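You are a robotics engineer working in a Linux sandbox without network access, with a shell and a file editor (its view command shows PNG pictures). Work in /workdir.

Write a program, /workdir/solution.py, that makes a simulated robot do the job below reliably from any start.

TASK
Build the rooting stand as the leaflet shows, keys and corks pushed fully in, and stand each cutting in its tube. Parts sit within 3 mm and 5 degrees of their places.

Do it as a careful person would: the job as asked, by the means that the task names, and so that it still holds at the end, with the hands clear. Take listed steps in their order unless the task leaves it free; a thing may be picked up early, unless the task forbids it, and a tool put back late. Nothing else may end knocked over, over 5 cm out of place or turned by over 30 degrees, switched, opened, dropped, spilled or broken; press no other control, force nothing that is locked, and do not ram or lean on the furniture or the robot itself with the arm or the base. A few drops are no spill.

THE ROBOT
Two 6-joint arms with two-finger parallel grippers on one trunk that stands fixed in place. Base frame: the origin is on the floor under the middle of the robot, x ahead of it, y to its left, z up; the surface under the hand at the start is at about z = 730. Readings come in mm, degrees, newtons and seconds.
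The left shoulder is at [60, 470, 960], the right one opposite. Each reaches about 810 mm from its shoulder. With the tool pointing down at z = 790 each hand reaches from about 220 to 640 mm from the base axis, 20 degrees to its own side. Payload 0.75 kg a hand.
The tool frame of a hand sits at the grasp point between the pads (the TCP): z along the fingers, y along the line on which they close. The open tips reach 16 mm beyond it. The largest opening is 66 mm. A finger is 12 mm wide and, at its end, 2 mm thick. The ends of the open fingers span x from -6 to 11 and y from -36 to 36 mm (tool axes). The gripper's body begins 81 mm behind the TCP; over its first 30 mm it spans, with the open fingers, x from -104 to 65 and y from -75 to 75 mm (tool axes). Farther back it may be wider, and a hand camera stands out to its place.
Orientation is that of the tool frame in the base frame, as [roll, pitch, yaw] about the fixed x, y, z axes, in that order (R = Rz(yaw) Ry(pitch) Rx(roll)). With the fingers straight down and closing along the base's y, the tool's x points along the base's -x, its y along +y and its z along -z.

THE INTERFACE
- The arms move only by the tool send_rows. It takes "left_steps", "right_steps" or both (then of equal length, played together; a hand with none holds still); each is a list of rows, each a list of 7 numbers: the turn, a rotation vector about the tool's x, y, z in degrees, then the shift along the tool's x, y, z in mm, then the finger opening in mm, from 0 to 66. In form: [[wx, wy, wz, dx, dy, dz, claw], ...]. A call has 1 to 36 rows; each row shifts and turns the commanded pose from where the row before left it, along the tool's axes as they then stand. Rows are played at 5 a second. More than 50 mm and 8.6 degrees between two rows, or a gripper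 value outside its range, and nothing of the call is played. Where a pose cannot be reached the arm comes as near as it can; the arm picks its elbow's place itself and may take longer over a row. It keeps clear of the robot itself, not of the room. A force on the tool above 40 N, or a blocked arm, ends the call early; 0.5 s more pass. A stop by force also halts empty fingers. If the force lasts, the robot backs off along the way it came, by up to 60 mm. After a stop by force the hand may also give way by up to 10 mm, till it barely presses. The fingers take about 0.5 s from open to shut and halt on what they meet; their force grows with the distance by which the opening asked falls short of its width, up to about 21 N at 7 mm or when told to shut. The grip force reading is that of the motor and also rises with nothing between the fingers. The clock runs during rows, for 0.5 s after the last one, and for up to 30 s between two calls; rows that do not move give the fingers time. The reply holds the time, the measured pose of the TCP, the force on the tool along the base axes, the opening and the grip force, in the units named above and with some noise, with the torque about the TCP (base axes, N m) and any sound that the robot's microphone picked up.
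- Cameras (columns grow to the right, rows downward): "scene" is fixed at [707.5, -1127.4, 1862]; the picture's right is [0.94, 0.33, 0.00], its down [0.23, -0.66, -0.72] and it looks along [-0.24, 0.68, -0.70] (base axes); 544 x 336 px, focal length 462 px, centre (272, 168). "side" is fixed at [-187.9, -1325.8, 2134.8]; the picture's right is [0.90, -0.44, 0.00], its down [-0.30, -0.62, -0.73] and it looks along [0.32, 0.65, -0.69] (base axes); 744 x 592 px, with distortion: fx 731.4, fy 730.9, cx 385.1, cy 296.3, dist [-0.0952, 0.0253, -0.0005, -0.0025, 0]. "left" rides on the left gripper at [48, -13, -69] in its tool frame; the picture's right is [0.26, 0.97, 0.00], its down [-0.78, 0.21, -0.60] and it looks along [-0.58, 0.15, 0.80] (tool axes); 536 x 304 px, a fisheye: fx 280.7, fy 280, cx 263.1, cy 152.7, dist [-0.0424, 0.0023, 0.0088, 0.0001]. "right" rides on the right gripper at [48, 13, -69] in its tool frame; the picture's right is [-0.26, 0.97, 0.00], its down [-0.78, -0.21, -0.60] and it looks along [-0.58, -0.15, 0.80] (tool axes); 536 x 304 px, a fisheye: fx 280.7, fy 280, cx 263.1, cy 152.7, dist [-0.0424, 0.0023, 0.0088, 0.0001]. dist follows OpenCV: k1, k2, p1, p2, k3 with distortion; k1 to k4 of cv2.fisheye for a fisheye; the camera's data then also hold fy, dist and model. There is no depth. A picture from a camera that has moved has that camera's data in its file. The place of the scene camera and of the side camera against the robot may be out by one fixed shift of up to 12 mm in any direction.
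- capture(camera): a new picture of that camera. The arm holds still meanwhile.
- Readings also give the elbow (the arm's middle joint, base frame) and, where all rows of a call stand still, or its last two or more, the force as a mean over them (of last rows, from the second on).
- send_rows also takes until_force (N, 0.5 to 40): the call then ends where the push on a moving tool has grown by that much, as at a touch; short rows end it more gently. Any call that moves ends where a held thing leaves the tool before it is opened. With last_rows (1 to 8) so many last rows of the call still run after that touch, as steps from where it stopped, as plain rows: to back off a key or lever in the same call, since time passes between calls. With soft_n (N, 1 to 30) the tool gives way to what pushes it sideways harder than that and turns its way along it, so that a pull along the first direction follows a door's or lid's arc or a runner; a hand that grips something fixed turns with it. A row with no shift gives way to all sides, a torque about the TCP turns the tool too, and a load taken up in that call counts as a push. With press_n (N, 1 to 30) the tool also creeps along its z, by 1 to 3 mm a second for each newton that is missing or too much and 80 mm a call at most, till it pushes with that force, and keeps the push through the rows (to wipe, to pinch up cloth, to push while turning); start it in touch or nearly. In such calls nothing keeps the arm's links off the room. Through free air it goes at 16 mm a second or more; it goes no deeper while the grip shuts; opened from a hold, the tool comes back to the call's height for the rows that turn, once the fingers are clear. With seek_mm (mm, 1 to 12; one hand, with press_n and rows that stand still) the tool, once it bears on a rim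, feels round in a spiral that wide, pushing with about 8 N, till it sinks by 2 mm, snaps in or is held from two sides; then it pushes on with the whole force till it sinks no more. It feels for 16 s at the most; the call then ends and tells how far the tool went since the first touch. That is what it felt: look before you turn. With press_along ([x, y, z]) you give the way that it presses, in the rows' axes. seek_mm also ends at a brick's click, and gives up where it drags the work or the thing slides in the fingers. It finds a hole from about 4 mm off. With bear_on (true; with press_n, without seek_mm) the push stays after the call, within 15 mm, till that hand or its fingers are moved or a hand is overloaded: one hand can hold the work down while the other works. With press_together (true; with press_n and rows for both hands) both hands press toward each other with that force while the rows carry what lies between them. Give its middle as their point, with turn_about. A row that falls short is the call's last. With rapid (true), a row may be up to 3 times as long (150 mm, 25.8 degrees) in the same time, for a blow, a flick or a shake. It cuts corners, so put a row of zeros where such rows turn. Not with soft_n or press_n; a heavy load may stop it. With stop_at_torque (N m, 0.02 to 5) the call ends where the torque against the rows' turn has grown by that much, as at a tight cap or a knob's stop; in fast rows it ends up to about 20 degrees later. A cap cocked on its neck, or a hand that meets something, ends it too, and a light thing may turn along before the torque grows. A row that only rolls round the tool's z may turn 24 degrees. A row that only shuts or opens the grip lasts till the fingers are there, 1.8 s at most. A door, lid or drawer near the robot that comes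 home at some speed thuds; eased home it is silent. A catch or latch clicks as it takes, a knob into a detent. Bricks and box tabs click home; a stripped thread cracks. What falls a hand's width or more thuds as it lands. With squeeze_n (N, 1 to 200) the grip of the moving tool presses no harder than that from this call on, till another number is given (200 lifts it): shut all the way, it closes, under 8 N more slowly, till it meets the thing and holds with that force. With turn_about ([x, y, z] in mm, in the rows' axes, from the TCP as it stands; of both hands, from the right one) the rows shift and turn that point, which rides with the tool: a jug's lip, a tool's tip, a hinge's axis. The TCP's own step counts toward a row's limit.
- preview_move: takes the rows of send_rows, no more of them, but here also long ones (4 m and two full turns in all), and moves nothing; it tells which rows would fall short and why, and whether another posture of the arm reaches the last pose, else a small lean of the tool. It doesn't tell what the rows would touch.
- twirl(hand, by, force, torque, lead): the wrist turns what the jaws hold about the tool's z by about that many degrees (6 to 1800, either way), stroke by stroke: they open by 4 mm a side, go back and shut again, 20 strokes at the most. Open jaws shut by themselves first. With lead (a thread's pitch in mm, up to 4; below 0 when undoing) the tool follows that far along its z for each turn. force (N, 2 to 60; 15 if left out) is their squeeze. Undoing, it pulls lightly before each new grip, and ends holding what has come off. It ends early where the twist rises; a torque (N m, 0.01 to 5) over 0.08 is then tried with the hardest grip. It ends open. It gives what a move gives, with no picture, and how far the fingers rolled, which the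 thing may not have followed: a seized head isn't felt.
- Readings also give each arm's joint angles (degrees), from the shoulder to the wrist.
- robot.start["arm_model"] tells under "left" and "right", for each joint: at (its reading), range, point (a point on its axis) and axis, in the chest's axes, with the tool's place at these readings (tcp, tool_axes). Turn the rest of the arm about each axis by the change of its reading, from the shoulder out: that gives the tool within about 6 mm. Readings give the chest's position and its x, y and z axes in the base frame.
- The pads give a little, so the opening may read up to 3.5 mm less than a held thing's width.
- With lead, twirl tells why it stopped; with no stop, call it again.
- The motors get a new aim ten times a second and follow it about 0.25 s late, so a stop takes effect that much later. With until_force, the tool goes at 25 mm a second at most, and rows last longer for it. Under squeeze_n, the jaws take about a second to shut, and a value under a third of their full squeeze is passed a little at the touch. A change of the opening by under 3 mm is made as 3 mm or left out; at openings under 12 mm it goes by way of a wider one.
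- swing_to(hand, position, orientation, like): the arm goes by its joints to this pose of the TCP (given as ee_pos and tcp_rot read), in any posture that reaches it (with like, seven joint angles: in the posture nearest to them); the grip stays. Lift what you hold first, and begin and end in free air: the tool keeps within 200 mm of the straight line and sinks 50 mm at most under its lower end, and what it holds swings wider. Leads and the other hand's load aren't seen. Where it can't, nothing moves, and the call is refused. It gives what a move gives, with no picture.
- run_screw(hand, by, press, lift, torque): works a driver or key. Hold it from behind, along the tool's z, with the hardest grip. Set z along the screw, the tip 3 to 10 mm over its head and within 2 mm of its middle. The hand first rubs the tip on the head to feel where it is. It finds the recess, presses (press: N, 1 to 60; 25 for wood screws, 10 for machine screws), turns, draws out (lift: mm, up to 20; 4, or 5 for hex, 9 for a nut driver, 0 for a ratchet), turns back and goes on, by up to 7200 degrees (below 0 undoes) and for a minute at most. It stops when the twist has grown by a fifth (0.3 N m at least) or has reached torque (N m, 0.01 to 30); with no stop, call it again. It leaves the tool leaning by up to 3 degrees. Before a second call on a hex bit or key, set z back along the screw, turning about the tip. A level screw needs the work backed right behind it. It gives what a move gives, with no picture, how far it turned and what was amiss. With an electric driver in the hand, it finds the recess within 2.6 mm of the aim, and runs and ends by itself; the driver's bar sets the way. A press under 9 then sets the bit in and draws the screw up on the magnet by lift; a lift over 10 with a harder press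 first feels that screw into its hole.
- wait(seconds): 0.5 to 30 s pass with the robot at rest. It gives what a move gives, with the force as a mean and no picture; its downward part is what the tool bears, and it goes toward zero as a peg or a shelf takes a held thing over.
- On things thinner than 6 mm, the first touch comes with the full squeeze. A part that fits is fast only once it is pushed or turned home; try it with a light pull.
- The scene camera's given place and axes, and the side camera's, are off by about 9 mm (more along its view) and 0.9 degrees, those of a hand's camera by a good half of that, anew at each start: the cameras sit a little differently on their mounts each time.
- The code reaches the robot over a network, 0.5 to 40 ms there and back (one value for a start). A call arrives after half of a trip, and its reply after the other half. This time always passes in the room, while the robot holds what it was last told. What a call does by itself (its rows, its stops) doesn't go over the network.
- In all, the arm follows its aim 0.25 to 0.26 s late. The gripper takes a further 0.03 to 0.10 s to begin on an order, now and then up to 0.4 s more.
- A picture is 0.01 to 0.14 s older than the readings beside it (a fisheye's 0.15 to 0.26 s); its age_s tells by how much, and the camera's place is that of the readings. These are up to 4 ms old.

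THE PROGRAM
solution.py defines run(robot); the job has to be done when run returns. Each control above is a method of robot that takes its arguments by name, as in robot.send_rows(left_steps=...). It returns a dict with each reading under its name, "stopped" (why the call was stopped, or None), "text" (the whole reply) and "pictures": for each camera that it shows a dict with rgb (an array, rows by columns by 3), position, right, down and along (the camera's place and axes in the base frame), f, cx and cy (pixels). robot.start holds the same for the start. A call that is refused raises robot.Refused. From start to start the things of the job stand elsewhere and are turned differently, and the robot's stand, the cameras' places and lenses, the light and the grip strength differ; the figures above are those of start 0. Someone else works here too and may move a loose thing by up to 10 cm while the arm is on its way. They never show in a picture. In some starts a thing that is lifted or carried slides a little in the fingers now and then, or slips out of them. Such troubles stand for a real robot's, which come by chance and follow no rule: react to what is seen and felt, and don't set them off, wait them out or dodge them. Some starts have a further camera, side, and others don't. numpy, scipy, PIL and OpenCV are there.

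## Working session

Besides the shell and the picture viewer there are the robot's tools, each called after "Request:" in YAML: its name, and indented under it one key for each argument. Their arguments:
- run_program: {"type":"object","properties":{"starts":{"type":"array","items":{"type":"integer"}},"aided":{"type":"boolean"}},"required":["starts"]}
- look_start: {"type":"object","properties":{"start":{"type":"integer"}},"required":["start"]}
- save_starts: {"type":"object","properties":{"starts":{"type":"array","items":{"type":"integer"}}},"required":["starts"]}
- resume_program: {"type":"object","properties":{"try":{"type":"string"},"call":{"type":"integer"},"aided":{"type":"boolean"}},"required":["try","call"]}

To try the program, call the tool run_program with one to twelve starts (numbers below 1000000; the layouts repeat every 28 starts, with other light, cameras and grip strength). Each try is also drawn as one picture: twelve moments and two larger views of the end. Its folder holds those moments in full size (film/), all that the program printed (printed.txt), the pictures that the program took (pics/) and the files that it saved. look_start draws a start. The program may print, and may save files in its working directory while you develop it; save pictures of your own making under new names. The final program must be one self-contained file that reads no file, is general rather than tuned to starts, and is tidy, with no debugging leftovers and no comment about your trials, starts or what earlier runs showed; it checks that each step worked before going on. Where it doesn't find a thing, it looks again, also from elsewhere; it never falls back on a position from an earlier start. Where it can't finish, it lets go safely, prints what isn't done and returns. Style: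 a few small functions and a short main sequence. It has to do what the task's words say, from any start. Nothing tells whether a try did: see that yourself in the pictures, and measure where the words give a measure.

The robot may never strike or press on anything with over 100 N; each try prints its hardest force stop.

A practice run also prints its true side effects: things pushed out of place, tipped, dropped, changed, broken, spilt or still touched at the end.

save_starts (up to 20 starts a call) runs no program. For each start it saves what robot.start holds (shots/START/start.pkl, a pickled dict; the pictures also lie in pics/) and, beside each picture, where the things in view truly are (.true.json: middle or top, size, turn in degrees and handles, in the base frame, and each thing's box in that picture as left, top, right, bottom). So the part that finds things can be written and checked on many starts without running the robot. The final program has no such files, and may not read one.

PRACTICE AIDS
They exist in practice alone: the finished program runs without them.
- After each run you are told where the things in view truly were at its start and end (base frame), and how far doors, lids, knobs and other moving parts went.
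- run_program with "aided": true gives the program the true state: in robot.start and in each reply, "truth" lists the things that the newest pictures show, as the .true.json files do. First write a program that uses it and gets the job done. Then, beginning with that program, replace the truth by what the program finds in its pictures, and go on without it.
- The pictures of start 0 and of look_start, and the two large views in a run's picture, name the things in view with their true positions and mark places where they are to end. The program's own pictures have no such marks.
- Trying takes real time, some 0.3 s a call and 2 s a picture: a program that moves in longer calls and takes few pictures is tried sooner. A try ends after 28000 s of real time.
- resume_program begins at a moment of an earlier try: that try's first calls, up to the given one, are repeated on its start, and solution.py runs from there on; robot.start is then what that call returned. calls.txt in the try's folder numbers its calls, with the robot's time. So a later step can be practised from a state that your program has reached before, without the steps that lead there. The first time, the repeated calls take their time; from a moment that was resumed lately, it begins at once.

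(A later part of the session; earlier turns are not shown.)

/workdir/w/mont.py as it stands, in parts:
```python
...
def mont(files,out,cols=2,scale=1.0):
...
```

```bash
cd /workdir; cat src/a_geom.py src/c_view.py
```

```text
"""Builds the rooting stand: finds the parts with the hand cameras and fits them one by one.

Lengths are in mm and angles in radians; a pose is a 4x4 matrix in the robot's base frame.
"""
import itertools

import cv2
import numpy as np
from scipy.spatial import ConvexHull
from scipy.spatial.transform import Rotation

DEG = np.pi / 180
TABLE = 730.0


# ---------------------------------------------------------------- poses

def pose(turn=(0, 0, 0), place=(0, 0, 0)):
    """Pose from a rotation (vector or matrix) and a place."""
    M = np.eye(4)
    M[:3, :3] = turn if np.ndim(turn) == 2 else cv2.Rodrigues(np.array(turn, float))[0]
    M[:3, 3] = place
    return M


def shift(x=0, y=0, z=0):
    return pose(place=(x, y, z))


def turn(x=0, y=0, z=0):
    return pose((x, y, z))


def inv(M):
    return pose(M[:3, :3].T, -M[:3, :3].T @ M[:3, 3])


def apply(M, points):
    return np.asarray(points) @ M[:3, :3].T + M[:3, 3]


def rotvec(M):
    return Rotation.from_matrix(M[:3, :3]).as_rotvec()


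def unit(v):
    return v / (np.linalg.norm(v, axis=-1, keepdims=True) + 1e-9)


def adjoint(M):
    """Takes a small (shift, turn) in the frame M to one about the base origin."""
    R = M[:3, :3]
    A = np.zeros((6, 6))
    A[:3, :3] = A[3:, 3:] = R
    A[:3, 3:] = np.cross(M[:3, 3], R.T).T
    return A


class Slack:
    """An uncertain small shift and turn in a chain of poses, with its spread in mm and degrees."""

    def __init__(self, mm=0, degrees=0):
        self.x = np.zeros(6)
        self.spread = np.r_[np.ones(3) * mm, np.ones(3) * degrees * DEG]

    @property
    def pose(self):
        return pose(self.x[3:], self.x[:3])


def follow(chain):
    """The pose at the end of a chain of poses and slacks, and the frame of each slack."""
    M, frames = np.eye(4), {}
    for link in chain:
        if isinstance(link, Slack):
            M = frames[link] = M @ link.pose
        else:
            M = M @ link
    return M, frames


# ---------------------------------------------------------------- shapes

def box(x0, x1, y0, y1, z0, z1):
    return np.array(list(itertools.product((x0, x1), (y0, y1), (z0, z1))), float)


def squared(*levels):
    """Corners of a piece given by (z, half length, half width) at some heights."""
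    return np.concatenate([box(-a, a, -b, b, z, z)[::2] for z, a, b in levels])


def turned(*levels):
    """Corners of a round piece given by (z, radius) at some heights."""
    a = np.arange(32) * np.pi / 16
    return np.concatenate([np.c_[r * np.cos(a), r * np.sin(a), z + 0 * a] for z, r in levels])


def hull_edges(hull, step=2.5):
    """Rows of (point, direction, the normals of both faces) along the edges of a convex piece."""
    rows = []
    for i, k in np.ndindex(hull.neighbors.shape):
        j = hull.neighbors[i, k]
        n1, n2 = hull.equations[i, :3], hull.equations[j, :3]
        if i < j and n1 @ n2 < .9995:
            a, b = hull.points[np.delete(hull.simplices[i], k)]
            n = max(1, round(np.linalg.norm(b - a) / step))
            along = a + (np.arange(n)[:, None] + .5) / n * (b - a)
            rows.append(np.c_[along, np.tile(np.r_[unit(b - a), n1, n2], (n, 1))])
    return np.concatenate(rows)


class Solid:
    """Convex pieces less convex holes, with points along the edges that a camera may see."""

    def __init__(self, pieces, holes=()):
        hulls = [ConvexHull(p) for p in (*pieces, *holes)]
        planes = [np.unique(h.equations.round(5), axis=0) for h in hulls]
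        self.pieces, self.holes = planes[:len(pieces)], planes[len(pieces):]
        self.corners = np.concatenate(pieces)
        self.low, self.high = self.corners.min(0), self.corners.max(0)
        edges = [hull_edges(h) for h in hulls]
        outer = np.concatenate([np.full(len(e), i < len(pieces)) for i, e in enumerate(edges)])
        P, D, N1, N2 = np.split(np.concatenate(edges), 4, 1)
        around = np.arange(16) * np.pi / 8 + .1
        filled = sum(self.distance(P + .3 * (np.cos(a) * N1 + np.sin(a) * np.cross(D, N1))) < 0 for a in around)
        smooth = (N1 * N2).sum(1) > .93
        keep = np.where(smooth, outer & (abs(self.distance(P)) < .05), filled % 8 > 0)
        self.P, self.D, self.N1, self.N2, self.smooth = (a[keep] for a in (P, D, N1, N2, smooth))
        self.jutting = (outer & (filled < 8) | smooth)[keep]

    def distance(self, points):
        """Signed distance of points from the surface (never too large)."""
        flat = points.reshape(-1, 3).T
        d = np.min([(p[:, :3] @ flat + p[:, 3:]).max(0) for p in self.pieces], 0)
        for p in self.holes:
            d = np.maximum(d, -(p[:, :3] @ flat + p[:, 3:]).max(0))
        return d.reshape(points.shape[:-1])

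    def hides(self, points, eye):
        """Which points lie behind this solid, seen from the eye."""
        u = unit(eye - points) + 1e-9
        a, b = (self.low - points) / u, (self.high - points) / u
        near = np.maximum(np.minimum(a, b).max(1), .4)
        far = np.minimum(np.maximum(a, b).min(1), np.linalg.norm(eye - points, axis=1))
        hit = far > near + .3
        if hit.any():
            t = near[hit, None] + (far - near)[hit, None] * np.linspace(.1, .99, 14) ** 1.6
            hit[hit] = self.distance(points[hit, None] + u[hit, None] * t[..., None]).min(1) < -.03
        return hit

    def outline(self, eye):
        """Points and directions of the edges and rounded outlines that face the eye."""
        a, b = ((eye - self.P) * self.N1).sum(1), ((eye - self.P) * self.N2).sum(1)
        keep = np.where(self.smooth, a * b < 0, ~self.jutting | (a > 0) | (b > 0))
        return self.P[keep], self.D[keep]


# ---------------------------------------------------------------- pictures

class View:
    """A hand camera's picture, with the chain of poses that leads to the hand."""

    def __init__(self, picture, hand_chain, mount, opening):
        self.hand_slack = Slack(1, .2)
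        self.hand_chain = [*hand_chain, self.hand_slack]
        self.chain = [*self.hand_chain, *mount]
        self.opening = opening
        self.focal = np.array([picture["f"], picture["fy"]])
        self.centre = np.array([picture["cx"], picture["cy"]])
        self.lens = np.r_[picture["dist"][::-1], 1]
        self.rgb = cv2.GaussianBlur(picture["rgb"].astype(np.float32), (0, 0), .6)
        self.update()
        self.mask_fingers()

    def update(self):
        self.pose = follow(self.chain)[0]
        self.hand = follow(self.hand_chain)[0]
        self.eye = self.pose[:3, 3]

    def mask_fingers(self):
        """Marks the pixels that neither a finger nor the picture's border spoils."""
        self.free = np.zeros(self.rgb.shape[:2], np.uint8)
        self.free[4:-4, 4:-4] = 1
        for M, piece in itertools.product(finger_poses(self.opening), FINGER_PIECES):
            pixels = self.project(apply(self.hand @ M, piece))
            cv2.fillConvexPoly(self.free, cv2.convexHull(pixels.round().astype(np.int32)), 0)
        self.free = cv2.erode(self.free, np.ones((7, 7), np.uint8))

    def project(self, points):
        C = (points - self.eye) @ self.pose[:3, :3]
        r = np.hypot(C[..., 0], C[..., 1]) + 1e-9
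        a = np.minimum(np.arctan2(r, C[..., 2]), 1.5)
        return C[..., :2] * (a * np.polyval(self.lens, a * a) / r)[..., None] * self.focal + self.centre

    def ray(self, pixels):
        u = (pixels - self.centre) / self.focal
        a = bent = np.linalg.norm(u, axis=-1, keepdims=True)
        for _ in range(5):
            a = bent / np.polyval(self.lens, a * a)
        return np.concatenate([unit(u) * np.sin(a), np.cos(a)], -1) @ self.pose[:3, :3].T

    def normals(self, points, directions):
        """Pixels of edge points, and the picture directions across the edges."""
        pixels = self.project(points)
        return pixels, unit(self.project(points + .2 * directions) - pixels)[..., ::-1] * [1, -1]

    def edge_offsets(self, pixels, across, reach):
        """How far across each expected edge the picture has one, and how sure that is."""
        s = np.linspace(-1, 1, 25) * max(3.5, 2.5 * reach)
        line = pixels[:, None] + across[:, None] * s[:, None]
        colours = sum(sample(self.rgb, line + t * across[:, None, ::-1] * [1, -1]) for t in (-1.3, 0, 1.3)) / 3
        slope = np.linalg.norm(colours[:, 2:] - colours[:, :-2], axis=2) / (s[2] - s[0])
        a, b, c = slope[:, :-2], slope[:, 1:-1], slope[:, 2:]
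        at = s[2:-2] + (s[1] - s[0]) * np.clip((a - c) / np.minimum(2 * (a - 2 * b + c), -1e-9), -1, 1)
        contrast = (b / (colours[:, 2:-2].mean(2) + 25)) ** 2
        weight = ((b > a) & (b >= c)) * contrast / (contrast + .007) * np.exp(-.5 * (at / reach) ** 2)
        total = weight.sum(1) + 1e-9
        return (weight * at).sum(1) / total, total / (total + .15)


def sample(image, pixels):
    """The image's values at any array of pixels; zero outside."""
    flat = np.zeros((-(-pixels[..., 0].size // 1024), 1024, 2), np.float32)
    flat.reshape(-1, 2)[:pixels[..., 0].size] = pixels.reshape(-1, 2)
    values = cv2.remap(image, flat, None, cv2.INTER_LINEAR).reshape(-1, *image.shape[2:])
    return values[:pixels[..., 0].size].reshape(*pixels.shape[:-1], *image.shape[2:])


def seen_edges(view, part, others):
    """The part's edge points and directions that nothing hides in this view."""
    M = part.pose_in(view)
    P, D = part.solid.outline(apply(inv(M), view.eye))
    keep = sample(view.free, view.project(apply(M, P))) > 0
    for other in others:
        if keep.any() and not other.kind.glass:
            back = inv(other.pose_in(view))
            keep[keep] = ~other.solid.hides(apply(back @ M, P[keep]), apply(back, view.eye))
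    return P[keep], D[keep]


def adjust(views, parts, slacks, others=(), reaches=(3, 2, 2, 1.5, 1.5, 1, 1, 1)):
    """Sets the slacks so that the parts' edges meet those in the pictures; gives each part's match (0 to 1)."""
    columns = {s: slice(6 * i, 6 * i + 6) for i, s in enumerate(slacks)}
    spread = np.concatenate([s.spread for s in slacks]) + 1e-6
    for step, reach in enumerate(reaches):
        if step % 3 == 0:
            edges = {(v, p): seen_edges(v, p, {*parts, *others}) for v in views for p in parts}
        H, g = np.diag(spread ** -2), -np.concatenate([s.x for s in slacks]) / spread ** 2
        found = {p: [np.zeros(3)] for p in parts}
        for (view, part), (P, D) in edges.items():
            if len(P) < 6:
                continue
            M, part_frames = follow(part.chain_in(view))
            P = apply(M, P)
            pixels, across = view.normals(P, D @ M[:3, :3].T)
            offset, weight = view.edge_offsets(pixels, across, reach)
            found[part].append(weight * np.exp(-.5 * offset ** 2))
            pull = np.stack([((view.project(P + e) - pixels) * across).sum(1) for e in np.eye(3) * .01], 1) / .01
            A = np.zeros((6, len(g)))
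            for sign, frames in ((1, part_frames), (-1, follow(view.chain)[1])):
                for slack in frames.keys() & columns.keys():
                    A[:, columns[slack]] += sign * adjoint(frames[slack])
            J = np.c_[pull, np.cross(P, pull)]
            weighted = J.T * weight / (1 + reach) ** 2
            H += A.T @ (weighted @ J) @ A
            g += A.T @ (weighted @ offset)
        change = np.linalg.solve(H * spread * spread[:, None], g * spread) * spread
        for slack in slacks:
            slack.x = slack.x + change[columns[slack]]
        for view in views:
            view.update()
    return {p: np.concatenate(w).mean() for p, w in found.items()}
```

```bash
cd /workdir; cat w/kin.py w/geo.py w/dev.py w/fing.py w/tab2.py
```

```text
import numpy as np
from scipy.spatial.transform import Rotation as Rot
def rot(v): return Rot.from_rotvec(v).as_matrix()
def rx(a): c,s=np.cos(a),np.sin(a); return np.array([[1,0,0],[0,c,-s],[0,s,c]])
def ry(a): c,s=np.cos(a),np.sin(a); return np.array([[c,0,s],[0,1,0],[-s,0,c]])
def rz(a): c,s=np.cos(a),np.sin(a); return np.array([[c,-s,0],[s,c,0],[0,0,1]])
def T(R=np.eye(3),p=(0,0,0)):
    M=np.eye(4); M[:3,:3]=R; M[:3,3]=p; return M
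def inv(M): return T(M[:3,:3].T,-M[:3,:3].T@M[:3,3])
def pose(r,h): return T(Rot.from_euler('xyz',r[h+'_tcp_rot'],degrees=True).as_matrix(),r[h+'_ee_pos'])
SH={"left":np.array([60.3,469.7,959.8]),"right":np.array([60.3,-469.7,959.8])}
L1,OFF,L2,L3=300,59.5,299.7,199.6
def frames(q,h):
    # q in right-handed convention (rad): waist z, shoulder y, elbow y, roll z, pitch y, roll z
    F=[]; M=T(rz(q[0]),SH[h]); F.append(M)
    M=M@T(ry(q[1])); F.append(M)
    M=M@T(ry(q[2]),(OFF,0,L1)); F.append(M)
    M=M@T(rz(q[3]),(0,0,L2)); F.append(M)
    M=M@T(ry(q[4])); F.append(M)
    M=M@T(rz(q[5]),(0,0,L3)); F.append(M)
    return F
def fk(q,h): return frames(q,h)[-1]
def jac(q,h):
    F=frames(q,h); p=F[-1][:3,3]; J=np.zeros((6,6))
    for i,a in enumerate((2,1,1,2,1,2)):
        w=F[i][:3,a]; J[:3,i]=np.cross(w,p-F[i][:3,3]); J[3:,i]=w
    return J
def qread(r,h):
    a=np.radians(r[h+'_joint angles'])[[0,1,3,4,5,6]]
    return a*([-1,1,1,-1,1,-1] if h=='left' else 1)
def ik(M,h):
    w=M[:3,3]-L3*M[:3,2]-SH[h]; U=np.hypot(L1,OFF); d=np.linalg.norm(w)
    c=(d*d-U*U-L2*L2)/(2*U*L2)
    if abs(c)>1: return None
    e=np.arccos(c); q0=np.arctan2(w[1],w[0]); b=np.arctan2(OFF,L1)
    q1=np.arctan2(np.hypot(w[0],w[1]),w[2])-np.arctan2(L2*np.sin(e),U+L2*np.cos(e))-b
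    q2=e+b
    W=(rz(q0)@ry(q1+q2)).T@M[:3,:3]
    return np.array([q0,q1,q2,np.arctan2(W[1,2],W[0,2]),np.arccos(np.clip(W[2,2],-1,1)),np.arctan2(W[2,1],-W[2,0])])
DOWN=np.diag([-1.,1,-1])
def ori(yaw=0,pitch=0,roll=0): return rz(np.radians(yaw))@ry(-np.radians(pitch))@DOWN@rz(np.radians(roll))
def rows_to(A,B,op,step=40,ang=8):
    rv=Rot.from_matrix(A[:3,:3].T@B[:3,:3]).as_rotvec(); d=B[:3,3]-A[:3,3]
    n=int(max(1,np.ceil(np.linalg.norm(d)/step),np.ceil(np.degrees(np.linalg.norm(rv))/ang)))
    rows=[];R=A[:3,:3]
    for i in range(n):
        rows.append([float(x) for x in list(np.degrees(rv)/n)+list(R.T@d/n)+[op]]); R=R@rot(rv/n)
    return rows
def diff(A,B): return np.r_[A[:3,3]-B[:3,3],np.degrees(Rot.from_matrix(A[:3,:3]@B[:3,:3].T).as_rotvec())]
import sys,pickle,time,types; sys.path.insert(0,'/workdir/w')
exec(open('/workdir/src/a_geom.py').read()); exec(open('/workdir/src/c_view.py').read())
import kin
from mont import mont
np.set_printoptions(precision=2,suppress=True,linewidth=170)
class P_:
    def __init__(s,solid,M,mm=0,deg=0,hand=False,glass=False): s.solid=solid; s.M=M; s.slack=Slack(mm,deg); s.hand=hand; s.kind=types.SimpleNamespace(glass=glass)
    def chain_in(s,v): return (v.hand_chain+[s.M(v)] if s.hand else [s.M,s.slack])
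    def pose_in(s,v): return follow(s.chain_in(v))[0]
def finger_poses(o): return [shift(y=o/2),shift(y=-o/2)@np.diag([1,-1,1,1.])]
FINGER_PIECES=[]
class Cal:
    def __init__(s,h): s.h=h; s.j=[Slack(0,np.eye(3)[a]*d) for a,d in zip((2,1,1,2,1,2),(.4,.4,.4,1,1.5,3))]; s.m=Slack(4,.4); s.X=None
    def view(s,r):
        h=s.h; pic=r['pictures'][h]; M=kin.pose(r,h); q=kin.ik(M,h); F=kin.frames(q,h)
        C=pose(Rotation.from_matrix(np.c_[pic['right'],pic['down'],pic['along']]).as_matrix(),pic['position'])
        if s.X is None: s.X=inv(M)@C
        ch=[];A=np.eye(4)
        for f,j in zip(F,s.j): ch+=[inv(A)@f,j]; A=f
        return View(pic,ch+[inv(A)@C@inv(s.X)],[s.X,s.m],r[h+'_gripper_width'])
def draw(v,parts,scale=2,gamma=.7):
    im=cv2.resize((255*(v.rgb[...,::-1]/255)**gamma).astype(np.uint8),None,fx=scale,fy=scale,interpolation=cv2.INTER_CUBIC)
    for p in parts:
        P,_=seen_edges(v,p,parts)
        for u in (v.project(apply(p.pose_in(v),P))+.5)*scale-.5: cv2.circle(im,(int(round(u[0])),int(round(u[1]))),1 if scale>2 else 0,(255,255,0),-1)
    return im
def fitshape(make,x,views,parts,slacks,prior=3,iters=4,others=()):
    """make(x)->list of solids for parts; alternates adjust and a linear step on x"""
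    x=np.array(x,float); x0=x.copy()
    for it in range(iters):
        for p,S in zip(parts,make(x)): p.solid=S
        reach=2.5 if it<iters/2 else 1
        if slacks: m=adjust(views,parts+list(others),slacks,reaches=(reach,)*3)
        alt=[make(x+e) for e in np.eye(len(x))*.05]; H=np.diag(np.ones(len(x))/np.square(prior)); g=(x0-x)/np.square(prior)
        from scipy.spatial import cKDTree
        for k,p in enumerate(parts):
            tr=[cKDTree(np.c_[a[k].P,3*abs(a[k].D)]) for a in alt]
            for v in views:
                P,D=seen_edges(v,p,parts+list(others))
                if len(P)<3: continue
                M=p.pose_in(v); px,n=v.normals(apply(M,P),D@M[:3,:3].T); d,w=v.edge_offsets(px,n,reach)
                J=[]
                for a,t in zip(alt,tr):
                    dd,i=t.query(np.c_[P,3*abs(D)]); J.append(((v.project(apply(M,a[k].P[i]))-px)*n).sum(1)/.05*(dd<.15))
                J=np.array(J); H+=(J*w)@J.T; g+=(J*w)@d
        x+=np.linalg.solve(H,g)
    for p,S in zip(parts,make(x)): p.solid=S
    return x,np.sqrt(np.diag(np.linalg.inv(H)))
import sys,pickle,time
from kin import *
np.set_printoptions(precision=2,suppress=True,linewidth=150)
class Dev:
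    def __init__(s,robot):
        s.robot=robot; s.r=robot.start; s.LOG=[dict(s.r,kind='start')]; s.cmd={h:pose(s.r,h) for h in SH}; s.op={h:66 for h in SH}
    def go(s,h,M,op=None,hold=0,tag='',step=40,**kw):
        if op is not None: s.op[h]=op
        rows=rows_to(s.cmd[h],M,s.op[h],step)+[[0,0,0,0,0,0,s.op[h]]]*hold
        while rows:
            s.r=s.robot.send_rows(**{h+'_steps':rows[:36]},**kw); rows=rows[36:]
        s.cmd[h]=M; s.LOG.append(dict(s.r,kind='go',hand=h,cmd=M,tag=tag))
        if 'reach' in s.r['text'] or s.r['stopped']:
            print('!!',tag,s.r['stopped'],[l for l in s.r['text'].split('\n') if 'reach' in l]); s.cmd[h]=pose(s.r,h)
        return s.r
    def exact(s,h,M,n=3,**kw):
        s.go(h,M,**kw)
        for _ in range(n):
            d=diff(M,pose(s.r,h))
            if np.abs(d[:3]).max()<2: break
            C=s.cmd[h]; s.go(h,T(rot(np.radians(d[3:]))@C[:3,:3],C[:3,3]+d[:3]))
    def grip(s,h,op,**kw): return s.go(h,s.cmd[h],op,hold=1,**kw)
    def cap(s,h,tag=''):
        r=s.robot.capture(camera=h); s.LOG.append(dict(s.r,**{k:r.get(k) for k in('pictures','truth')},kind='cap',hand=h,tag=tag)); return r
    def save(s): pickle.dump(s.LOG,open('log.pkl','wb'))
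exec(open('/workdir/w/geo.py').read())
import tab2
def finger(x):
    xa,za,xb,zb,y0,t0,xi0,xi1,yi,yo=x
    return Solid([np.array([[xa,y0,za],[xb,y0,zb],[xa,y0+t0,za],[xb,y0+t0,zb],[xi0,yi,-30],[xi1,yi,-30],[xi0,yo,-30],[xi1,yo,-30]])])
def make(x):
    S=finger(x); k=(S.P[:,2]>-28)
    for a in('P','D','N1','N2','smooth','jutting'): setattr(S,a,getattr(S,a)[k])
    return [S,S]
x=[5.5,15.5,-5.5,16,0,1,-14,14,4,18]
parts=[P_(S,(lambda v,i=i:finger_poses(v.opening)[i]),hand=True) for i,S in enumerate(make(x))]
V=[];cals=[]
def snap(vs,c):
    best=[]
    for d in itertools.product(*[(-6,-3,0,3,6)]*3):
        c.m.x=np.r_[d,0,0,0.]; sc=0
        for v in vs[:1]:
            v.update()
            for p in parts:
                M=p.pose_in(v); P,D=p.solid.outline(apply(inv(M),v.eye)); px,n=v.normals(apply(M,P),D@M[:3,:3].T); ctr=v.project(apply(M,[0,5,-15.])); n=n*np.sign(((px-ctr)*n).sum(1))[:,None]
                a,b=sample(v.rgb,px+5*n).max(1),sample(v.rgb,px-5*n).max(1); sc+=(np.clip(a,50,80)-np.clip(b,50,80)).mean()
        best.append((sc,d))
    c.m.x=np.r_[max(best)[1],0,0,0.]
    for v in vs: v.update()
    return adjust(vs,parts,[c.m],reaches=(6,6,4,4,3,3,2,2,1))
for s in range(28):
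    d=pickle.load(open(f'shots/{s}/start.pkl','rb'))
    for h in kin.SH:
        c=Cal(h); vs=[c.view(d)]
        if s==21: vs=[c.view(r) for r in pickle.load(open('runs/006_start21/log.pkl','rb')) if r['kind']=='cap' and r['tag']=='fing' and r['hand']==h and r[h+'_gripper_width']>15]
        m=snap(vs,c); V+=vs; c.vs=vs; cals.append(c)
for it in range(14):
    x,sd=fitshape(make,x,V,parts,[],iters=1 if it<8 else 2,prior=1)
    ms=[np.mean(list(adjust(c.vs,parts,[c.m],reaches=(2,1.5,1)).values())) for c in cals]
    off=np.array([c.X[:3,:3]@c.m.x[:3] for c in cals]); mu=np.median(off,0)
    x[[0,2,6,7]]-=mu[0]; x[[1,3]]-=mu[2]
    for c in cals:
        c.m.x[:3]-=c.X[:3,:3].T@(mu*[1,0,1])
        for v in c.vs: v.update()
    for p,S in zip(parts,make(x)): p.solid=S
    if it%3==1: print(x,np.mean(ms).round(2),mu,off.std(0))
print(sd,np.array(ms),np.mean([c.X[:3,3] for c in cals[::2]],0),np.std([c.X[:3,3] for c in cals[::2]],0))
mont([draw(v,parts,1) for v in V[:6]+cals[42].vs[1:4]+cals[43].vs[1:4]],'w/a.png',3)
import json,pickle,glob
def things(s):
    th={}
    for f in glob.glob(f'/workdir/shots/{s}/pics/*.true.json'):
        for t in json.load(open(f))['things']:
            th[(t['name'],tuple(t['centre']))]=t
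    return [th[k] for k in sorted(th)]
if __name__=='__main__':
  for s in range(14,28):
    d=pickle.load(open(f'shots/{s}/start.pkl','rb'))
    o=f"{s} {len(d['pictures'])} "
    for t in things(s):
        n=t['name']
        if n in('purple cutting','red cutting','narrow rail'): continue
        n={'cork collar':'C','green cutting':'G','rooting tube':'T','stand base':'B','stand upright':'U','tenon key':'K','wide rail':'W'}[n]
        o+=f" {n}({t['centre'][0]:.0f},{t['centre'][1]:.0f},{t['centre'][2]:.0f}|{t['yaw']:.0f},{t['tilt']})"
    print(o)
```

View /workdir/start0/pics/000_side.png

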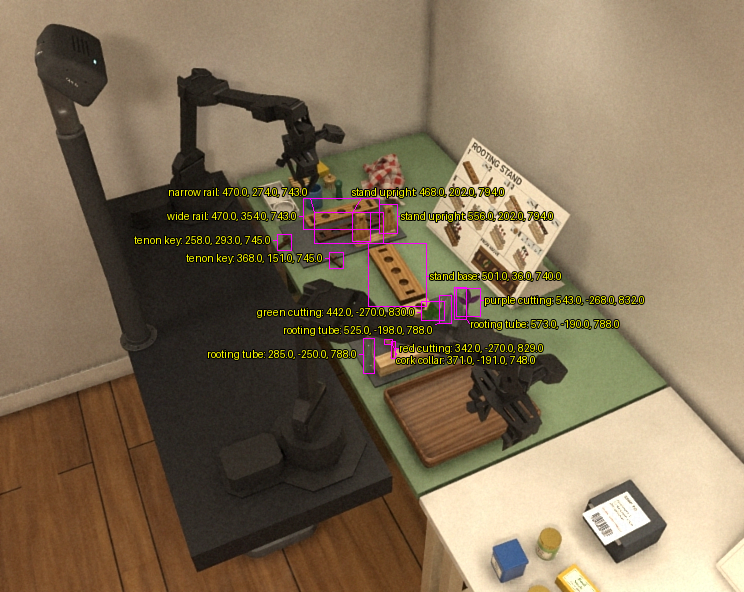

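```bash
cd /workdir; cat w/vis.py w/mont.py solution.py; python3 - <<'E'
import pickle
for f in ['runs/006_start21','runs/006_start0','runs/004_start0']:
    try: L=pickle.load(open(f+'/log.pkl','rb'))
    except Exception as e: print(f,e); continue
    print(f,[(i,r['tag'],r['hand'][0]) for i,r in enumerate(L) if r['kind']=='cap'])
E
```

```text
import numpy as np, cv2
from kin import *
def apply(M,P): return P@M[:3,:3].T+M[:3,3]
def twist(x): return T(rot(x[3:]),x[:3])
class Solid:
    """boxes (x0,x1,y0,y1,z0,z1) and z-cylinders (x,y,r,z0,z1), less holes"""
    def __init__(s,solid,holes=(),step=2.5):
        s.solid,s.holes=solid,holes
        B=np.array([b if len(b)==6 else (b[0]-b[2],b[0]+b[2],b[1]-b[2],b[1]+b[2],*b[3:]) for b in solid]); s.lo,s.hi=B[:,::2].min(0),B[:,1::2].max(0)
        P,D=map(np.concatenate,zip(*[s.outline(b,step) for b in [*solid,*holes]]))
        P=np.clip(P,s.lo,s.hi)
        U=np.cross(D,[.3,.5,.8]); U/=np.linalg.norm(U,axis=1,keepdims=True); V=np.cross(D,U)
        a=np.arange(8)*np.pi/4+.2
        n=sum(s.sdf(P+.3*(np.cos(t)*U+np.sin(t)*V))<0 for t in a)
        k=(n%4!=0); s.P,s.D,s.convex=P[k],D[k],n[k]<4
    @staticmethod
    def outline(b,step):
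        P=[];D=[]
        if len(b)==5:
            a=np.linspace(0,2*np.pi,max(12,int(2*np.pi*b[2]/step)),endpoint=False)
            for z in b[3:]:
                P.append(np.c_[b[0]+b[2]*np.cos(a),b[1]+b[2]*np.sin(a),z+0*a]); D.append(np.c_[-np.sin(a),np.cos(a),0*a])
        else:
            b=np.reshape(b,(3,2))
            for i in range(3):
                t=np.linspace(b[i,0]+1.2,b[i,1]-1.2,max(1,int((b[i,1]-b[i,0])/step)))
                for u in b[i-1]:
                    for v in b[i-2]:
                        p=np.zeros((len(t),3)); p[:,i],p[:,i-1],p[:,i-2]=t,u,v; P.append(p); D.append(0*p+np.eye(3)[i])
        return np.concatenate(P),np.concatenate(D)
    def sdf(s,P):
        x,y,z=P[...,0],P[...,1],P[...,2]
        def d(b):
            dz=np.maximum(b[-2]-z,z-b[-1])
            if len(b)==5: return np.maximum(np.hypot(x-b[0],y-b[1])-b[2],dz)
            return np.maximum(np.maximum(np.maximum(b[0]-x,x-b[1]),np.maximum(b[2]-y,y-b[3])),dz)
        o=np.min([d(b) for b in s.solid],0)
        for b in s.holes: o=np.maximum(o,-d(b))
        return o
    def hides(s,P,eye):
        u=eye-P; d=np.linalg.norm(u,axis=1); u=u/d[:,None]+1e-9; a,b=(s.lo-P)/u,(s.hi-P)/u
        t0,t1=np.maximum(np.minimum(a,b).max(1),.4),np.minimum(np.maximum(a,b).min(1),d); k=t1>t0+.3
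        if k.any():
            t=t0[k,None]+(t1-t0)[k,None]*np.linspace(.1,.99,14)**1.6
            k[k]=s.sdf(P[k,None]+u[k,None]*t[...,None]).min(1)<-.03
        return k
    def edges(s,eye):
        P,D=[s.P],[s.D]
        for b in s.solid:
            if len(b)==5:
                v=eye[:2]-b[:2]; d=np.hypot(*v)
                if d>b[2]+1:
                    z=np.arange(b[3]+1,b[4],2.5)
                    for a in np.arctan2(v[1],v[0])+np.array([1,-1])*np.arccos(b[2]/d):
                        p=np.c_[b[0]+b[2]*np.cos(a)+0*z,b[1]+b[2]*np.sin(a)+0*z,z]; p=p[s.sdf(p)>-.1]; P.append(p); D.append(0*p+[0,0,1])
        return np.concatenate(P),np.concatenate(D)
class View:
    def __init__(s,pic):
        s.pic=pic; s.rgb=pic['rgb']; s.M0=T(Rot.from_matrix(np.c_[pic['right'],pic['down'],pic['along']]).as_matrix(),pic['position']); s.M=s.M0.copy()
        s.f=np.array([pic['f'],pic.get('fy',pic['f'])]); s.c=np.array([pic['cx'],pic['cy']]); s.k=pic.get('dist',np.zeros(5)); s.fish=pic.get('model')=='fisheye'
        s.img=cv2.GaussianBlur(np.log(s.rgb.astype(np.float32)+20),(0,0),.6)
        gx,gy=cv2.Sobel(s.img,-1,1,0)/8,cv2.Sobel(s.img,-1,0,1)/8
        J=np.dstack([(gx*gx).sum(2),(gx*gy).sum(2),(gy*gy).sum(2)]); tr=J[...,0]+J[...,2]+.08**2
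        s.dirs=cv2.GaussianBlur(np.dstack([J[...,0]-J[...,2],2*J[...,1],J[...,0]+J[...,2]])/tr[...,None],(0,0),.8)
        g=cv2.GaussianBlur(s.rgb,(0,0),1).astype(int)
        dark=((g.max(2)<62)&(g[...,0]-g[...,2]<14)).astype(np.uint8)
        s.free=cv2.dilate(cv2.morphologyEx(dark,cv2.MORPH_OPEN,np.ones((13,13),np.uint8)),np.ones((11,11),np.uint8))==0
    def pix(s,C):
        r=np.hypot(C[...,0],C[...,1])+1e-9
        if s.fish:
            t=np.arctan2(r,C[...,2]); t2=t*t; k=s.k
            return C[...,:2]*(t*(1+t2*(k[0]+t2*(k[1]+t2*(k[2]+t2*k[3]))))/r)[...,None]*s.f+s.c
        u=C[...,:2]/C[...,2:]; r2=(u*u).sum(-1,keepdims=True)
        return u*(1+r2*(s.k[0]+r2*s.k[1]))*s.f+s.c
    def project(s,P): return s.pix(apply(inv(s.M),P))
    def ray(s,uv):
        u=(np.asarray(uv,float)-s.c)/s.f; d=np.linalg.norm(u,axis=-1,keepdims=True)+1e-9; t=d; k=s.k
        for _ in range(6): t2=t*t; t=d/(1+t2*(k[0]+t2*(k[1]+t2*(k[2]+t2*k[3]))))
        return np.concatenate([u/d*np.sin(t),np.cos(t)],-1)@s.M[:3,:3].T
    def sample(s,uv,img=None):
        uv=uv.astype(np.float32)
        return cv2.remap(s.img if img is None else img,uv[...,0],uv[...,1],cv2.INTER_LINEAR,borderMode=cv2.BORDER_REPLICATE)
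    def inside(s,uv,m=4):
        h,w=s.free.shape; k=(uv[:,0]>m)&(uv[:,0]<w-1-m)&(uv[:,1]>m)&(uv[:,1]<h-1-m)
        k[k]=s.free[uv[k,1].astype(int),uv[k,0].astype(int)]; return k
def visible(v,parts,i):
    S,M=parts[i]; P,D=S.edges(apply(inv(M),v.M[:3,3])); W=apply(M,P)
    k=v.inside(v.project(W)); P,D,W=P[k],D[k],W[k]
    k=np.ones(len(P),bool)
    for S2,M2 in parts: k&=~S2.hides(apply(inv(M2),W),apply(inv(M2),v.M[:3,3]))
    return P[k],D[k]
def measure(v,W,D,sig):
    uv=v.project(W); t=v.project(W+.2*D)-uv; t/=np.linalg.norm(t,axis=1,keepdims=True)+1e-9; n=t[:,::-1]*[1,-1]
    s=np.linspace(-1,1,25)*max(3.5,2.5*sig)
    pr=sum(v.sample(uv[:,None]+n[:,None]*s[:,None]+a*t[:,None]) for a in(-1.2,0,1.2))/3
    g=np.linalg.norm(pr[:,2:]-pr[:,:-2],axis=2)/(s[2]-s[0]); s=s[1:-1]
    a,b,c=g[:,:-2],g[:,1:-1],g[:,2:]
    pos=s[1:-1]+(s[1]-s[0])*.5*(a-c)/np.minimum(a-2*b+c,-1e-9)
    w=((b>a)&(b>=c))*b*b/(b*b+.08**2)*np.exp(-.5*(np.clip(pos,-99,99)/sig)**2)
    tot=w.sum(1); d=(w*np.clip(pos,-99,99)).sum(1)/(tot+1e-9)
    return uv,n,d,tot/(tot+.15)
def shift(v,W,D,r):
    uv,n,_,_=measure(v,W,D,1); g=np.arange(-r,r+.1,1.); S=np.dstack(np.meshgrid(g,g)).reshape(-1,2)
    f=np.c_[n[:,0]**2-n[:,1]**2,2*n[:,0]*n[:,1],.5+0*n[:,0]]
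    sc=np.einsum('isk,ik->s',v.sample(uv[:,None]+S,v.dirs),f)
    return sc.max(),S[sc.argmax()],uv.mean(0)
def fitcam(v,parts,sigs=(3,3,2,2,1.5,1.5,1,1,1,1),prior=(4,.02),r=22):
    for it,sig in enumerate(sigs):
        if it%4==0:
            W,D=map(np.concatenate,zip(*[(apply(parts[i][1],P),Dd@parts[i][1][:3,:3].T) for i in range(len(parts)) for P,Dd in [visible(v,parts,i)]]))
        if len(W)<10: return 0,0,None
        if it==0 and r:
            best=[];M0=v.M; ax=W.mean(0)-M0[:3,3]; ax/=np.linalg.norm(ax)
            for a in np.arange(-2,3)*(r>10)*.04:
                v.M=T(rot(ax*a)@M0[:3,:3],M0[:3,3]); sc,d,c=shift(v,W[::3],D[::3],r); best.append((sc,T(rot(np.cross(v.ray(c+d),v.ray(c)))@v.M[:3,:3],v.M[:3,3])))
            v.M=max(best,key=lambda b:b[0])[1]
        uv,n,d,w=measure(v,W,D,sig); C=apply(inv(v.M),W)
        J=np.stack([((v.pix(apply(inv(twist(e)),C))-uv)*n).sum(1)/e.sum() for e in np.diag([.01]*3+[1e-4]*3)],1)
        H=J.T@(J*w[:,None])+np.diag(np.repeat((sig/np.array(prior))**2,3))
        v.M=v.M@twist(np.linalg.solve(H,J.T@(w*d)))
    return len(W),w.mean(),np.linalg.inv(H)
def draw(v,parts,scale=2,img=None):
    im=cv2.resize(v.rgb[...,::-1],None,fx=scale,fy=scale,interpolation=cv2.INTER_CUBIC)
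    for i in range(len(parts)):
        P,_=visible(v,parts,i)
        for u in (v.project(apply(parts[i][1],P))+.5)*scale-.5: cv2.circle(im,(int(round(u[0])),int(round(u[1]))),1 if scale>2 else 0,(255,255,0),-1)
    return im
def ortho(v,M,xr,yr,ppm=5):
    x,y=np.meshgrid(np.arange(*xr,1/ppm),np.arange(*yr,1/ppm)); uv=v.project(apply(M,np.stack([x,y,0*x],-1))).astype(np.float32)
    im=cv2.remap(v.rgb[...,::-1].copy(),uv[...,0],uv[...,1],cv2.INTER_CUBIC)
    for t in range(int(np.ceil(xr[0]/10))*10,int(xr[1]),10):
        X=int((t-xr[0])*ppm); cv2.line(im,(X,0),(X,8),(255,255,0)); cv2.putText(im,str(t),(X-8,18),0,.3,(255,255,0))
    for t in range(int(np.ceil(yr[0]/10))*10,int(yr[1]),10):
        Y=int((t-yr[0])*ppm); cv2.line(im,(0,Y),(8,Y),(255,255,0)); cv2.putText(im,str(t),(10,Y+3),0,.3,(255,255,0))
    return im

def plate(w,t,s,dep=12): return Solid([(-115,115,-w/2,w/2,-t,0)],[(x,0,13.4,-dep,1) for x in(-52,0,52)]+[(x-6.5,x+6.5,-s/2,s/2,-15,1) for x in(-95,95)])
BASE,WIDE,NARROW=plate(76,20,26.6),plate(54,10,38.6),plate(44,10,26.6)
def truthparts(tr):
    out=[]
    for t in tr:
        S={'stand base':BASE,'wide rail':WIDE,'narrow rail':NARROW}.get(t['name'])
        if S: out.append((S,T(rz(np.radians(t['yaw'])),t['centre'][:2]+[t['foot_top_z'][1]])))
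    return out
import sys,cv2,numpy as np
def mont(files,out,cols=2,scale=1.0):
    ims=[cv2.imread(f) if isinstance(f,str) else f for f in files]
    ims=[cv2.resize(i,None,fx=scale,fy=scale,interpolation=cv2.INTER_CUBIC) for i in ims]
    h=max(i.shape[0] for i in ims); w=max(i.shape[1] for i in ims)
    rows=(len(ims)+cols-1)//cols
    M=np.zeros((rows*h,cols*w,3),np.uint8)
    for k,i in enumerate(ims):
        M[k//cols*h:k//cols*h+i.shape[0],k%cols*w:k%cols*w+i.shape[1]]=i
        if isinstance(files[k],str): cv2.putText(M,'/'.join(files[k].split('/')[-3:]).replace('/pics',''),(k%cols*w+3,k//cols*h+12),0,0.4,(0,255,255),1)
    cv2.imwrite(out,M)
if __name__=='__main__':
    mont(sys.argv[4:],sys.argv[1],int(sys.argv[2]),float(sys.argv[3]))
import sys; sys.path.insert(0,'/workdir/w')
from dev import *
def friction(d):
    d.go('left',T(DOWN,[350,250,1000])); M=T(ori(70,-10),[460,290,890]); d.go('left',M); q0=ik(M,'left')
    amp=np.radians([.6,2,1.4,1.4,1.4,1.4])
    for k,t in enumerate(np.r_[np.arange(0,1,1/8),np.arange(1,-1,-1/12),np.arange(-1,1.01,1/12)]):
        d.go('left',fk(q0+amp*t,'left'),tag='step'); d.cap('left','step')
    rng=np.random.default_rng(1)
    for k in range(8):
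        d.go('left',fk(q0+amp*3*rng.uniform(-1,1,6),'left'))
        rows=[]; A=d.cmd['left']
        for t in ([1,-.8,.6,-.45,.3,-.15,0] if k<4 else [1,1,-.8,-.8,.6,.6,-.45,-.45,.3,.3,-.15,-.15,0]):
            B=fk(q0+amp*t*1.3,'left'); rows+=rows_to(A,B,66,50,8.5); A=B
        d.r=d.robot.send_rows(left_steps=rows); d.cmd['left']=A; d.LOG.append(dict(d.r,kind='go',hand='left',cmd=A,tag='dither')); d.cap('left','dither')
def closeups(d):
    L,R='left','right'
    for op in(66,50,35,20,10,0,66):
        d.grip(L,op); d.cap(L,'fing'); d.grip(R,op); d.cap(R,'fing')
    d.go(R,T(DOWN,[330,-250,1050])); d.go(L,T(ori(-90,50),[350,170,1020]))
    for yaw in(0,90,-45):
        d.go(R,T(ori(yaw,0),[330,-60,960])); d.cap(L,'grip')
    d.go(R,T(DOWN,[330,-250,1050])); d.go(L,T(DOWN,[350,250,1020]))
    for p,y,t in(([468,270,850],-90,25),([468,255,880],-90,0),([400,202,860],0,10),([440,250,870],-45,0),([350,215,800],-45,-5),([373,215,790],-137,0),([373,195,790],-60,-20),([275,200,785],-29,0)):
        d.exact(L,T(ori(y,t),p)); d.cap(L,'close'); d.go(L,T(ori(y,t),p[:2]+[910]))
    d.exact(L,T(ori(-90,0),[468,202,900]),op=40); d.exact(L,T(ori(0,0),[468,202,900])); d.cap(L,'pre'); d.exact(L,T(ori(0,0),[468,202,836])); d.cap(L,'pre'); r=d.grip(L,0); print(r['left_gripper_width'],r['left_gripper_force']); d.cap(L,'held')
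    d.go(L,T(ori(0,0),[468,202,930])); d.cap(L,'held'); d.go(L,T(ori(0,0),[380,100,980]))
    d.go(R,T(ori(90,50),[380,-10,960]))
    for yaw in(0,-45,-90):
        d.go(L,T(ori(yaw,0),[380,80,1040])); d.cap(R,'shown'); d.cap(L,'held')
    d.go(R,T(DOWN,[330,-250,1050])); d.go(L,T(DOWN,[350,300,1020]))
    for p,y,t in(([300,-100,900],0,0),([290,-84,890],90,-20),([370,-200,820],90,-10),([500,-130,860],0,20),([437,-190,890],-90,30),([360,-200,900],-60,30)):
        d.go(R,T(ori(y,t),p[:2]+[990])); d.exact(R,T(ori(y,t),p)); d.cap(R,'close'); d.go(R,T(ori(y,t),p[:2]+[990]))
    d.go(R,T(DOWN,[380,-200,1050]))
    for p in([520,-60,940],[550,-60,900],[540,-30,980]):
        d.go(R,T(ori(20,30),p)); d.cap(R,'leaflet')
def run(robot):
    d=Dev(robot); t0=time.time()
    try: (friction if d.r['right_ee_pos'][1]<-700 else closeups)(d)
    finally: d.save(); print(time.time()-t0)
runs/006_start21 [(2, 'fing', 'l'), (4, 'fing', 'r'), (6, 'fing', 'l'), (8, 'fing', 'r'), (10, 'fing', 'l'), (12, 'fing', 'r'), (14, 'fing', 'l'), (16, 'fing', 'r'), (18, 'fing', 'l'), (20, 'fing', 'r'), (22, 'fing', 'l'), (24, 'fing', 'r'), (26, 'fing', 'l'), (28, 'fing', 'r'), (32, 'grip', 'l'), (34, 'grip', 'l'), (36, 'grip', 'l'), (41, 'close', 'l'), (45, 'close', 'l'), (50, 'close', 'l'), (54, 'close', 'l'), (60, 'close', 'l'), (66, 'close', 'l'), (70, 'close', 'l'), (74, 'close', 'l'), (79, 'pre', 'l'), (82, 'pre', 'l'), (84, 'held', 'l'), (86, 'held', 'l'), (90, 'shown', 'r'), (91, 'held', 'l'), (93, 'shown', 'r'), (94, 'held', 'l'), (96, 'shown', 'r'), (97, 'held', 'l'), (103, 'close', 'r'), (110, 'close', 'r'), (115, 'close', 'r'), (122, 'close', 'r'), (129, 'close', 'r'), (134, 'close', 'r'), (138, 'leaflet', 'r'), (140, 'leaflet', 'r'), (142, 'leaflet', 'r')]
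runs/006_start0 [(4, 'step', 'l'), (6, 'step', 'l'), (8, 'step', 'l'), (10, 'step', 'l'), (12, 'step', 'l'), (14, 'step', 'l'), (16, 'step', 'l'), (18, 'step', 'l'), (20, 'step', 'l'), (22, 'step', 'l'), (24, 'step', 'l'), (26, 'step', 'l'), (28, 'step', 'l'), (30, 'step', 'l'), (32, 'step', 'l'), (34, 'step', 'l'), (36, 'step', 'l'), (38, 'step', 'l'), (40, 'step', 'l'), (42, 'step', 'l'), (44, 'step', 'l'), (46, 'step', 'l'), (48, 'step', 'l'), (50, 'step', 'l'), (52, 'step', 'l'), (54, 'step', 'l'), (56, 'step', 'l'), (58, 'step', 'l'), (60, 'step', 'l'), (62, 'step', 'l'), (64, 'step', 'l'), (66, 'step', 'l'), (68, 'step', 'l'), (70, 'step', 'l'), (72, 'step', 'l'), (74, 'step', 'l'), (76, 'step', 'l'), (78, 'step', 'l'), (80, 'step', 'l'), (82, 'step', 'l'), (84, 'step', 'l'), (86, 'step', 'l'), (88, 'step', 'l'), (90, 'step', 'l'), (92, 'step', 'l'), (94, 'step', 'l'), (96, 'step', 'l'), (98, 'step', 'l'), (100, 'step', 'l'), (102, 'step', 'l'), (104, 'step', 'l'), (106, 'step', 'l'), (108, 'step', 'l'), (110, 'step', 'l'), (112, 'step', 'l'), (114, 'step', 'l'), (116, 'step', 'l'), (119, 'dither', 'l'), (122, 'dither', 'l'), (125, 'dither', 'l'), (128, 'dither', 'l'), (131, 'dither', 'l'), (134, 'dither', 'l'), (137, 'dither', 'l'), (140, 'dither', 'l')]Traceback (most recent call last):
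  File "<stdin>", line 5, in <module>
KeyError: 'kind'
```

```bash
cd /workdir; cat > w/show.py <<'E'
import sys,pickle,cv2,numpy as np; sys.path.insert(0,'/workdir/w')
from mont import mont
def pics(run,idx,scale=1,gamma=.75,cols=2,out='/workdir/w/a.png'):
    L=pickle.load(open(f'/workdir/runs/{run}/log.pkl','rb')); ims=[]
    for i in idx:
        p=list(L[i]['pictures'].values())[0]['rgb']; im=(255*(p[...,::-1]/255)**gamma).astype(np.uint8).copy(); cv2.putText(im,str(i),(3,12),0,.45,(0,255,255)); ims.append(im)
    mont(ims,out,cols,scale)
if __name__=='__main__': pics(sys.argv[1],map(int,sys.argv[4:]),float(sys.argv[2]),cols=int(sys.argv[3]))
E
python3 w/show.py 006_start21 1.4 2 41 45 50 54 60 66 70 74
```

```text
(no output)
```

View /workdir/w/a.png

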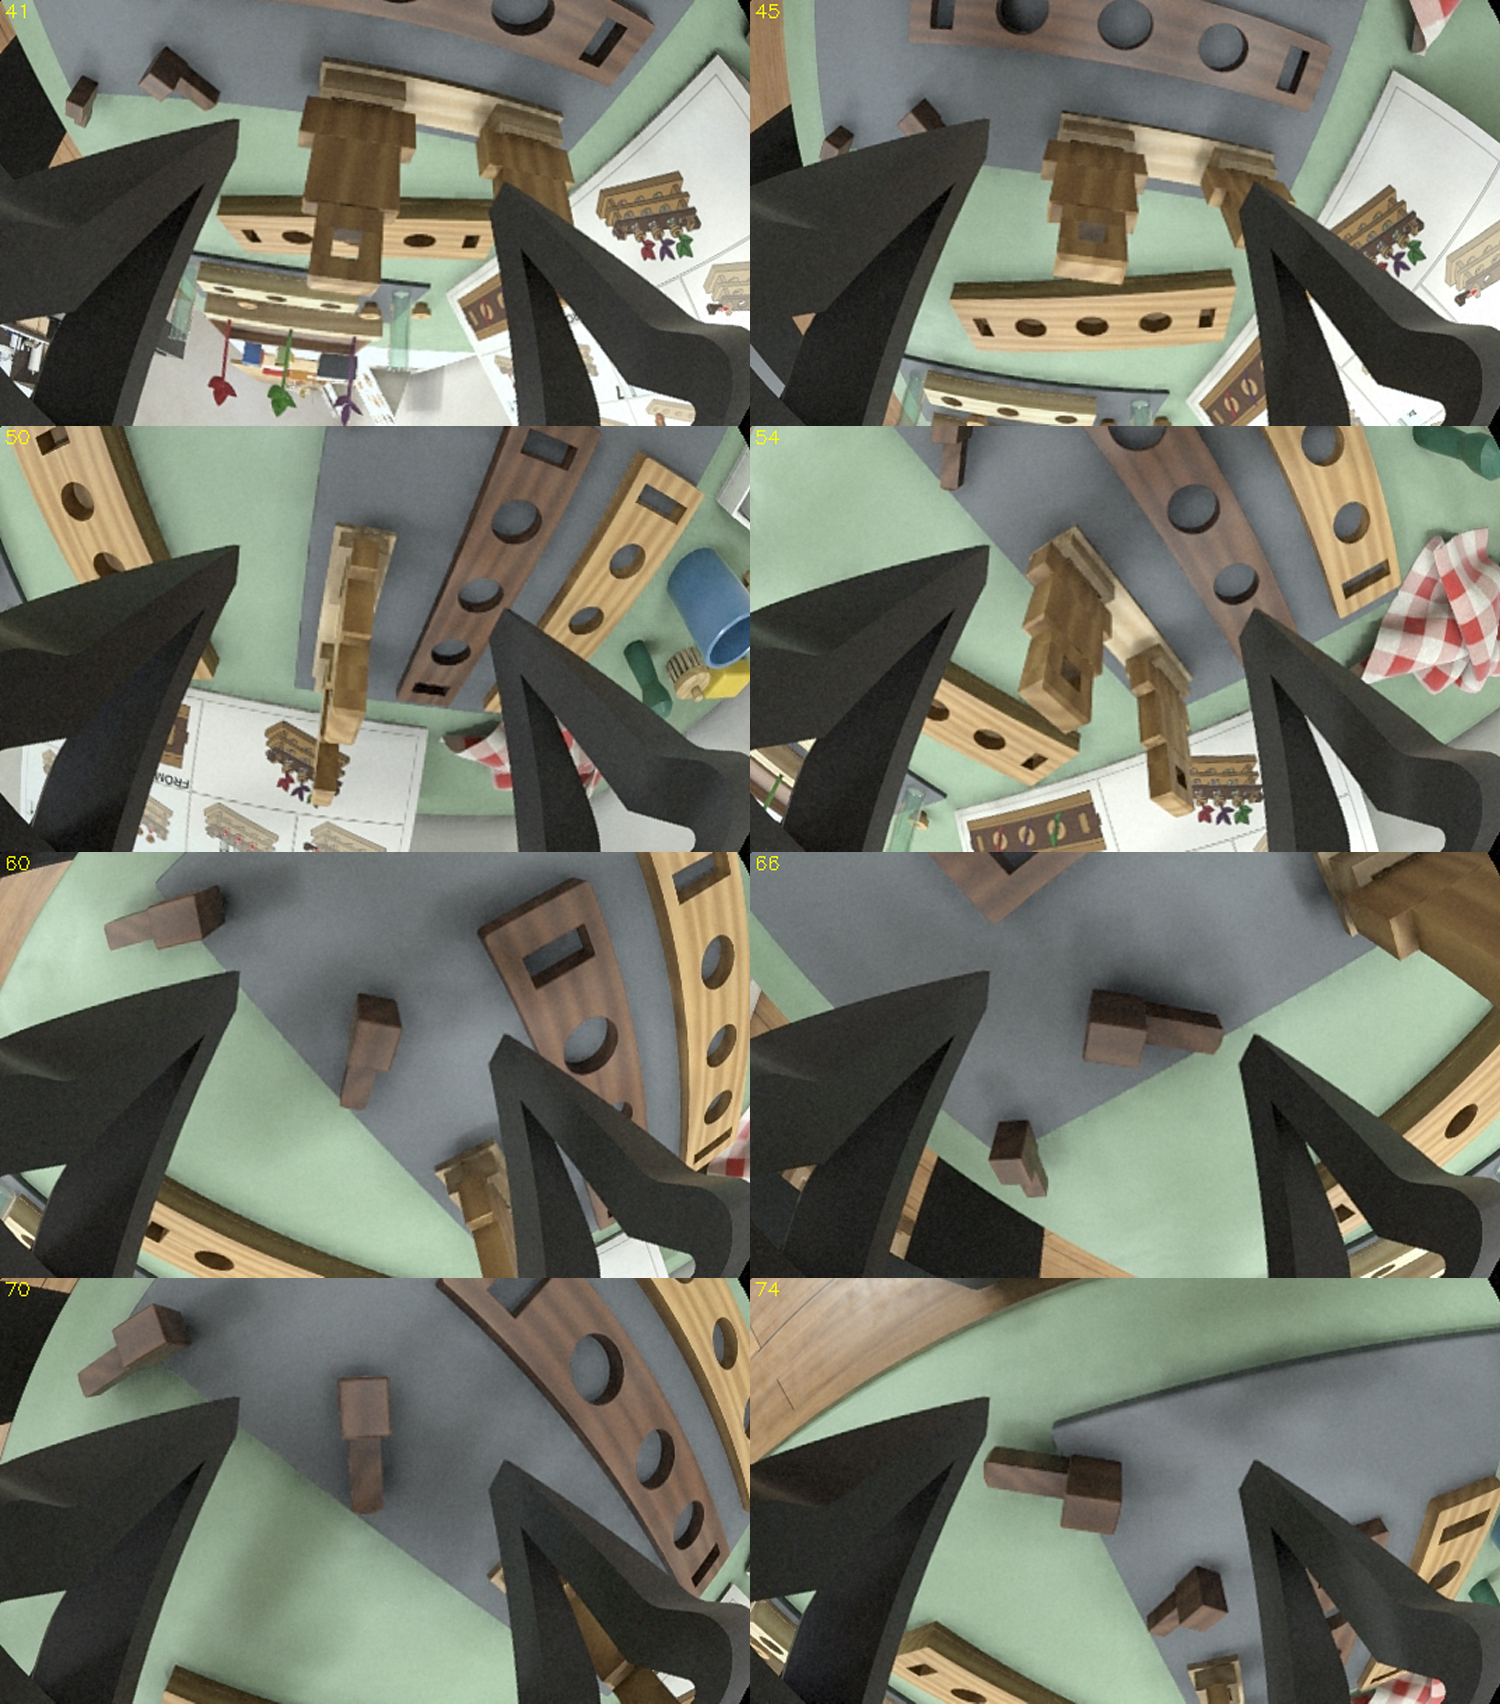

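```bash
cd /workdir; python3 w/show.py 006_start21 1.4 2 82 86 90 96 103 110 115 122 129 134
```

```text
(no output)
```

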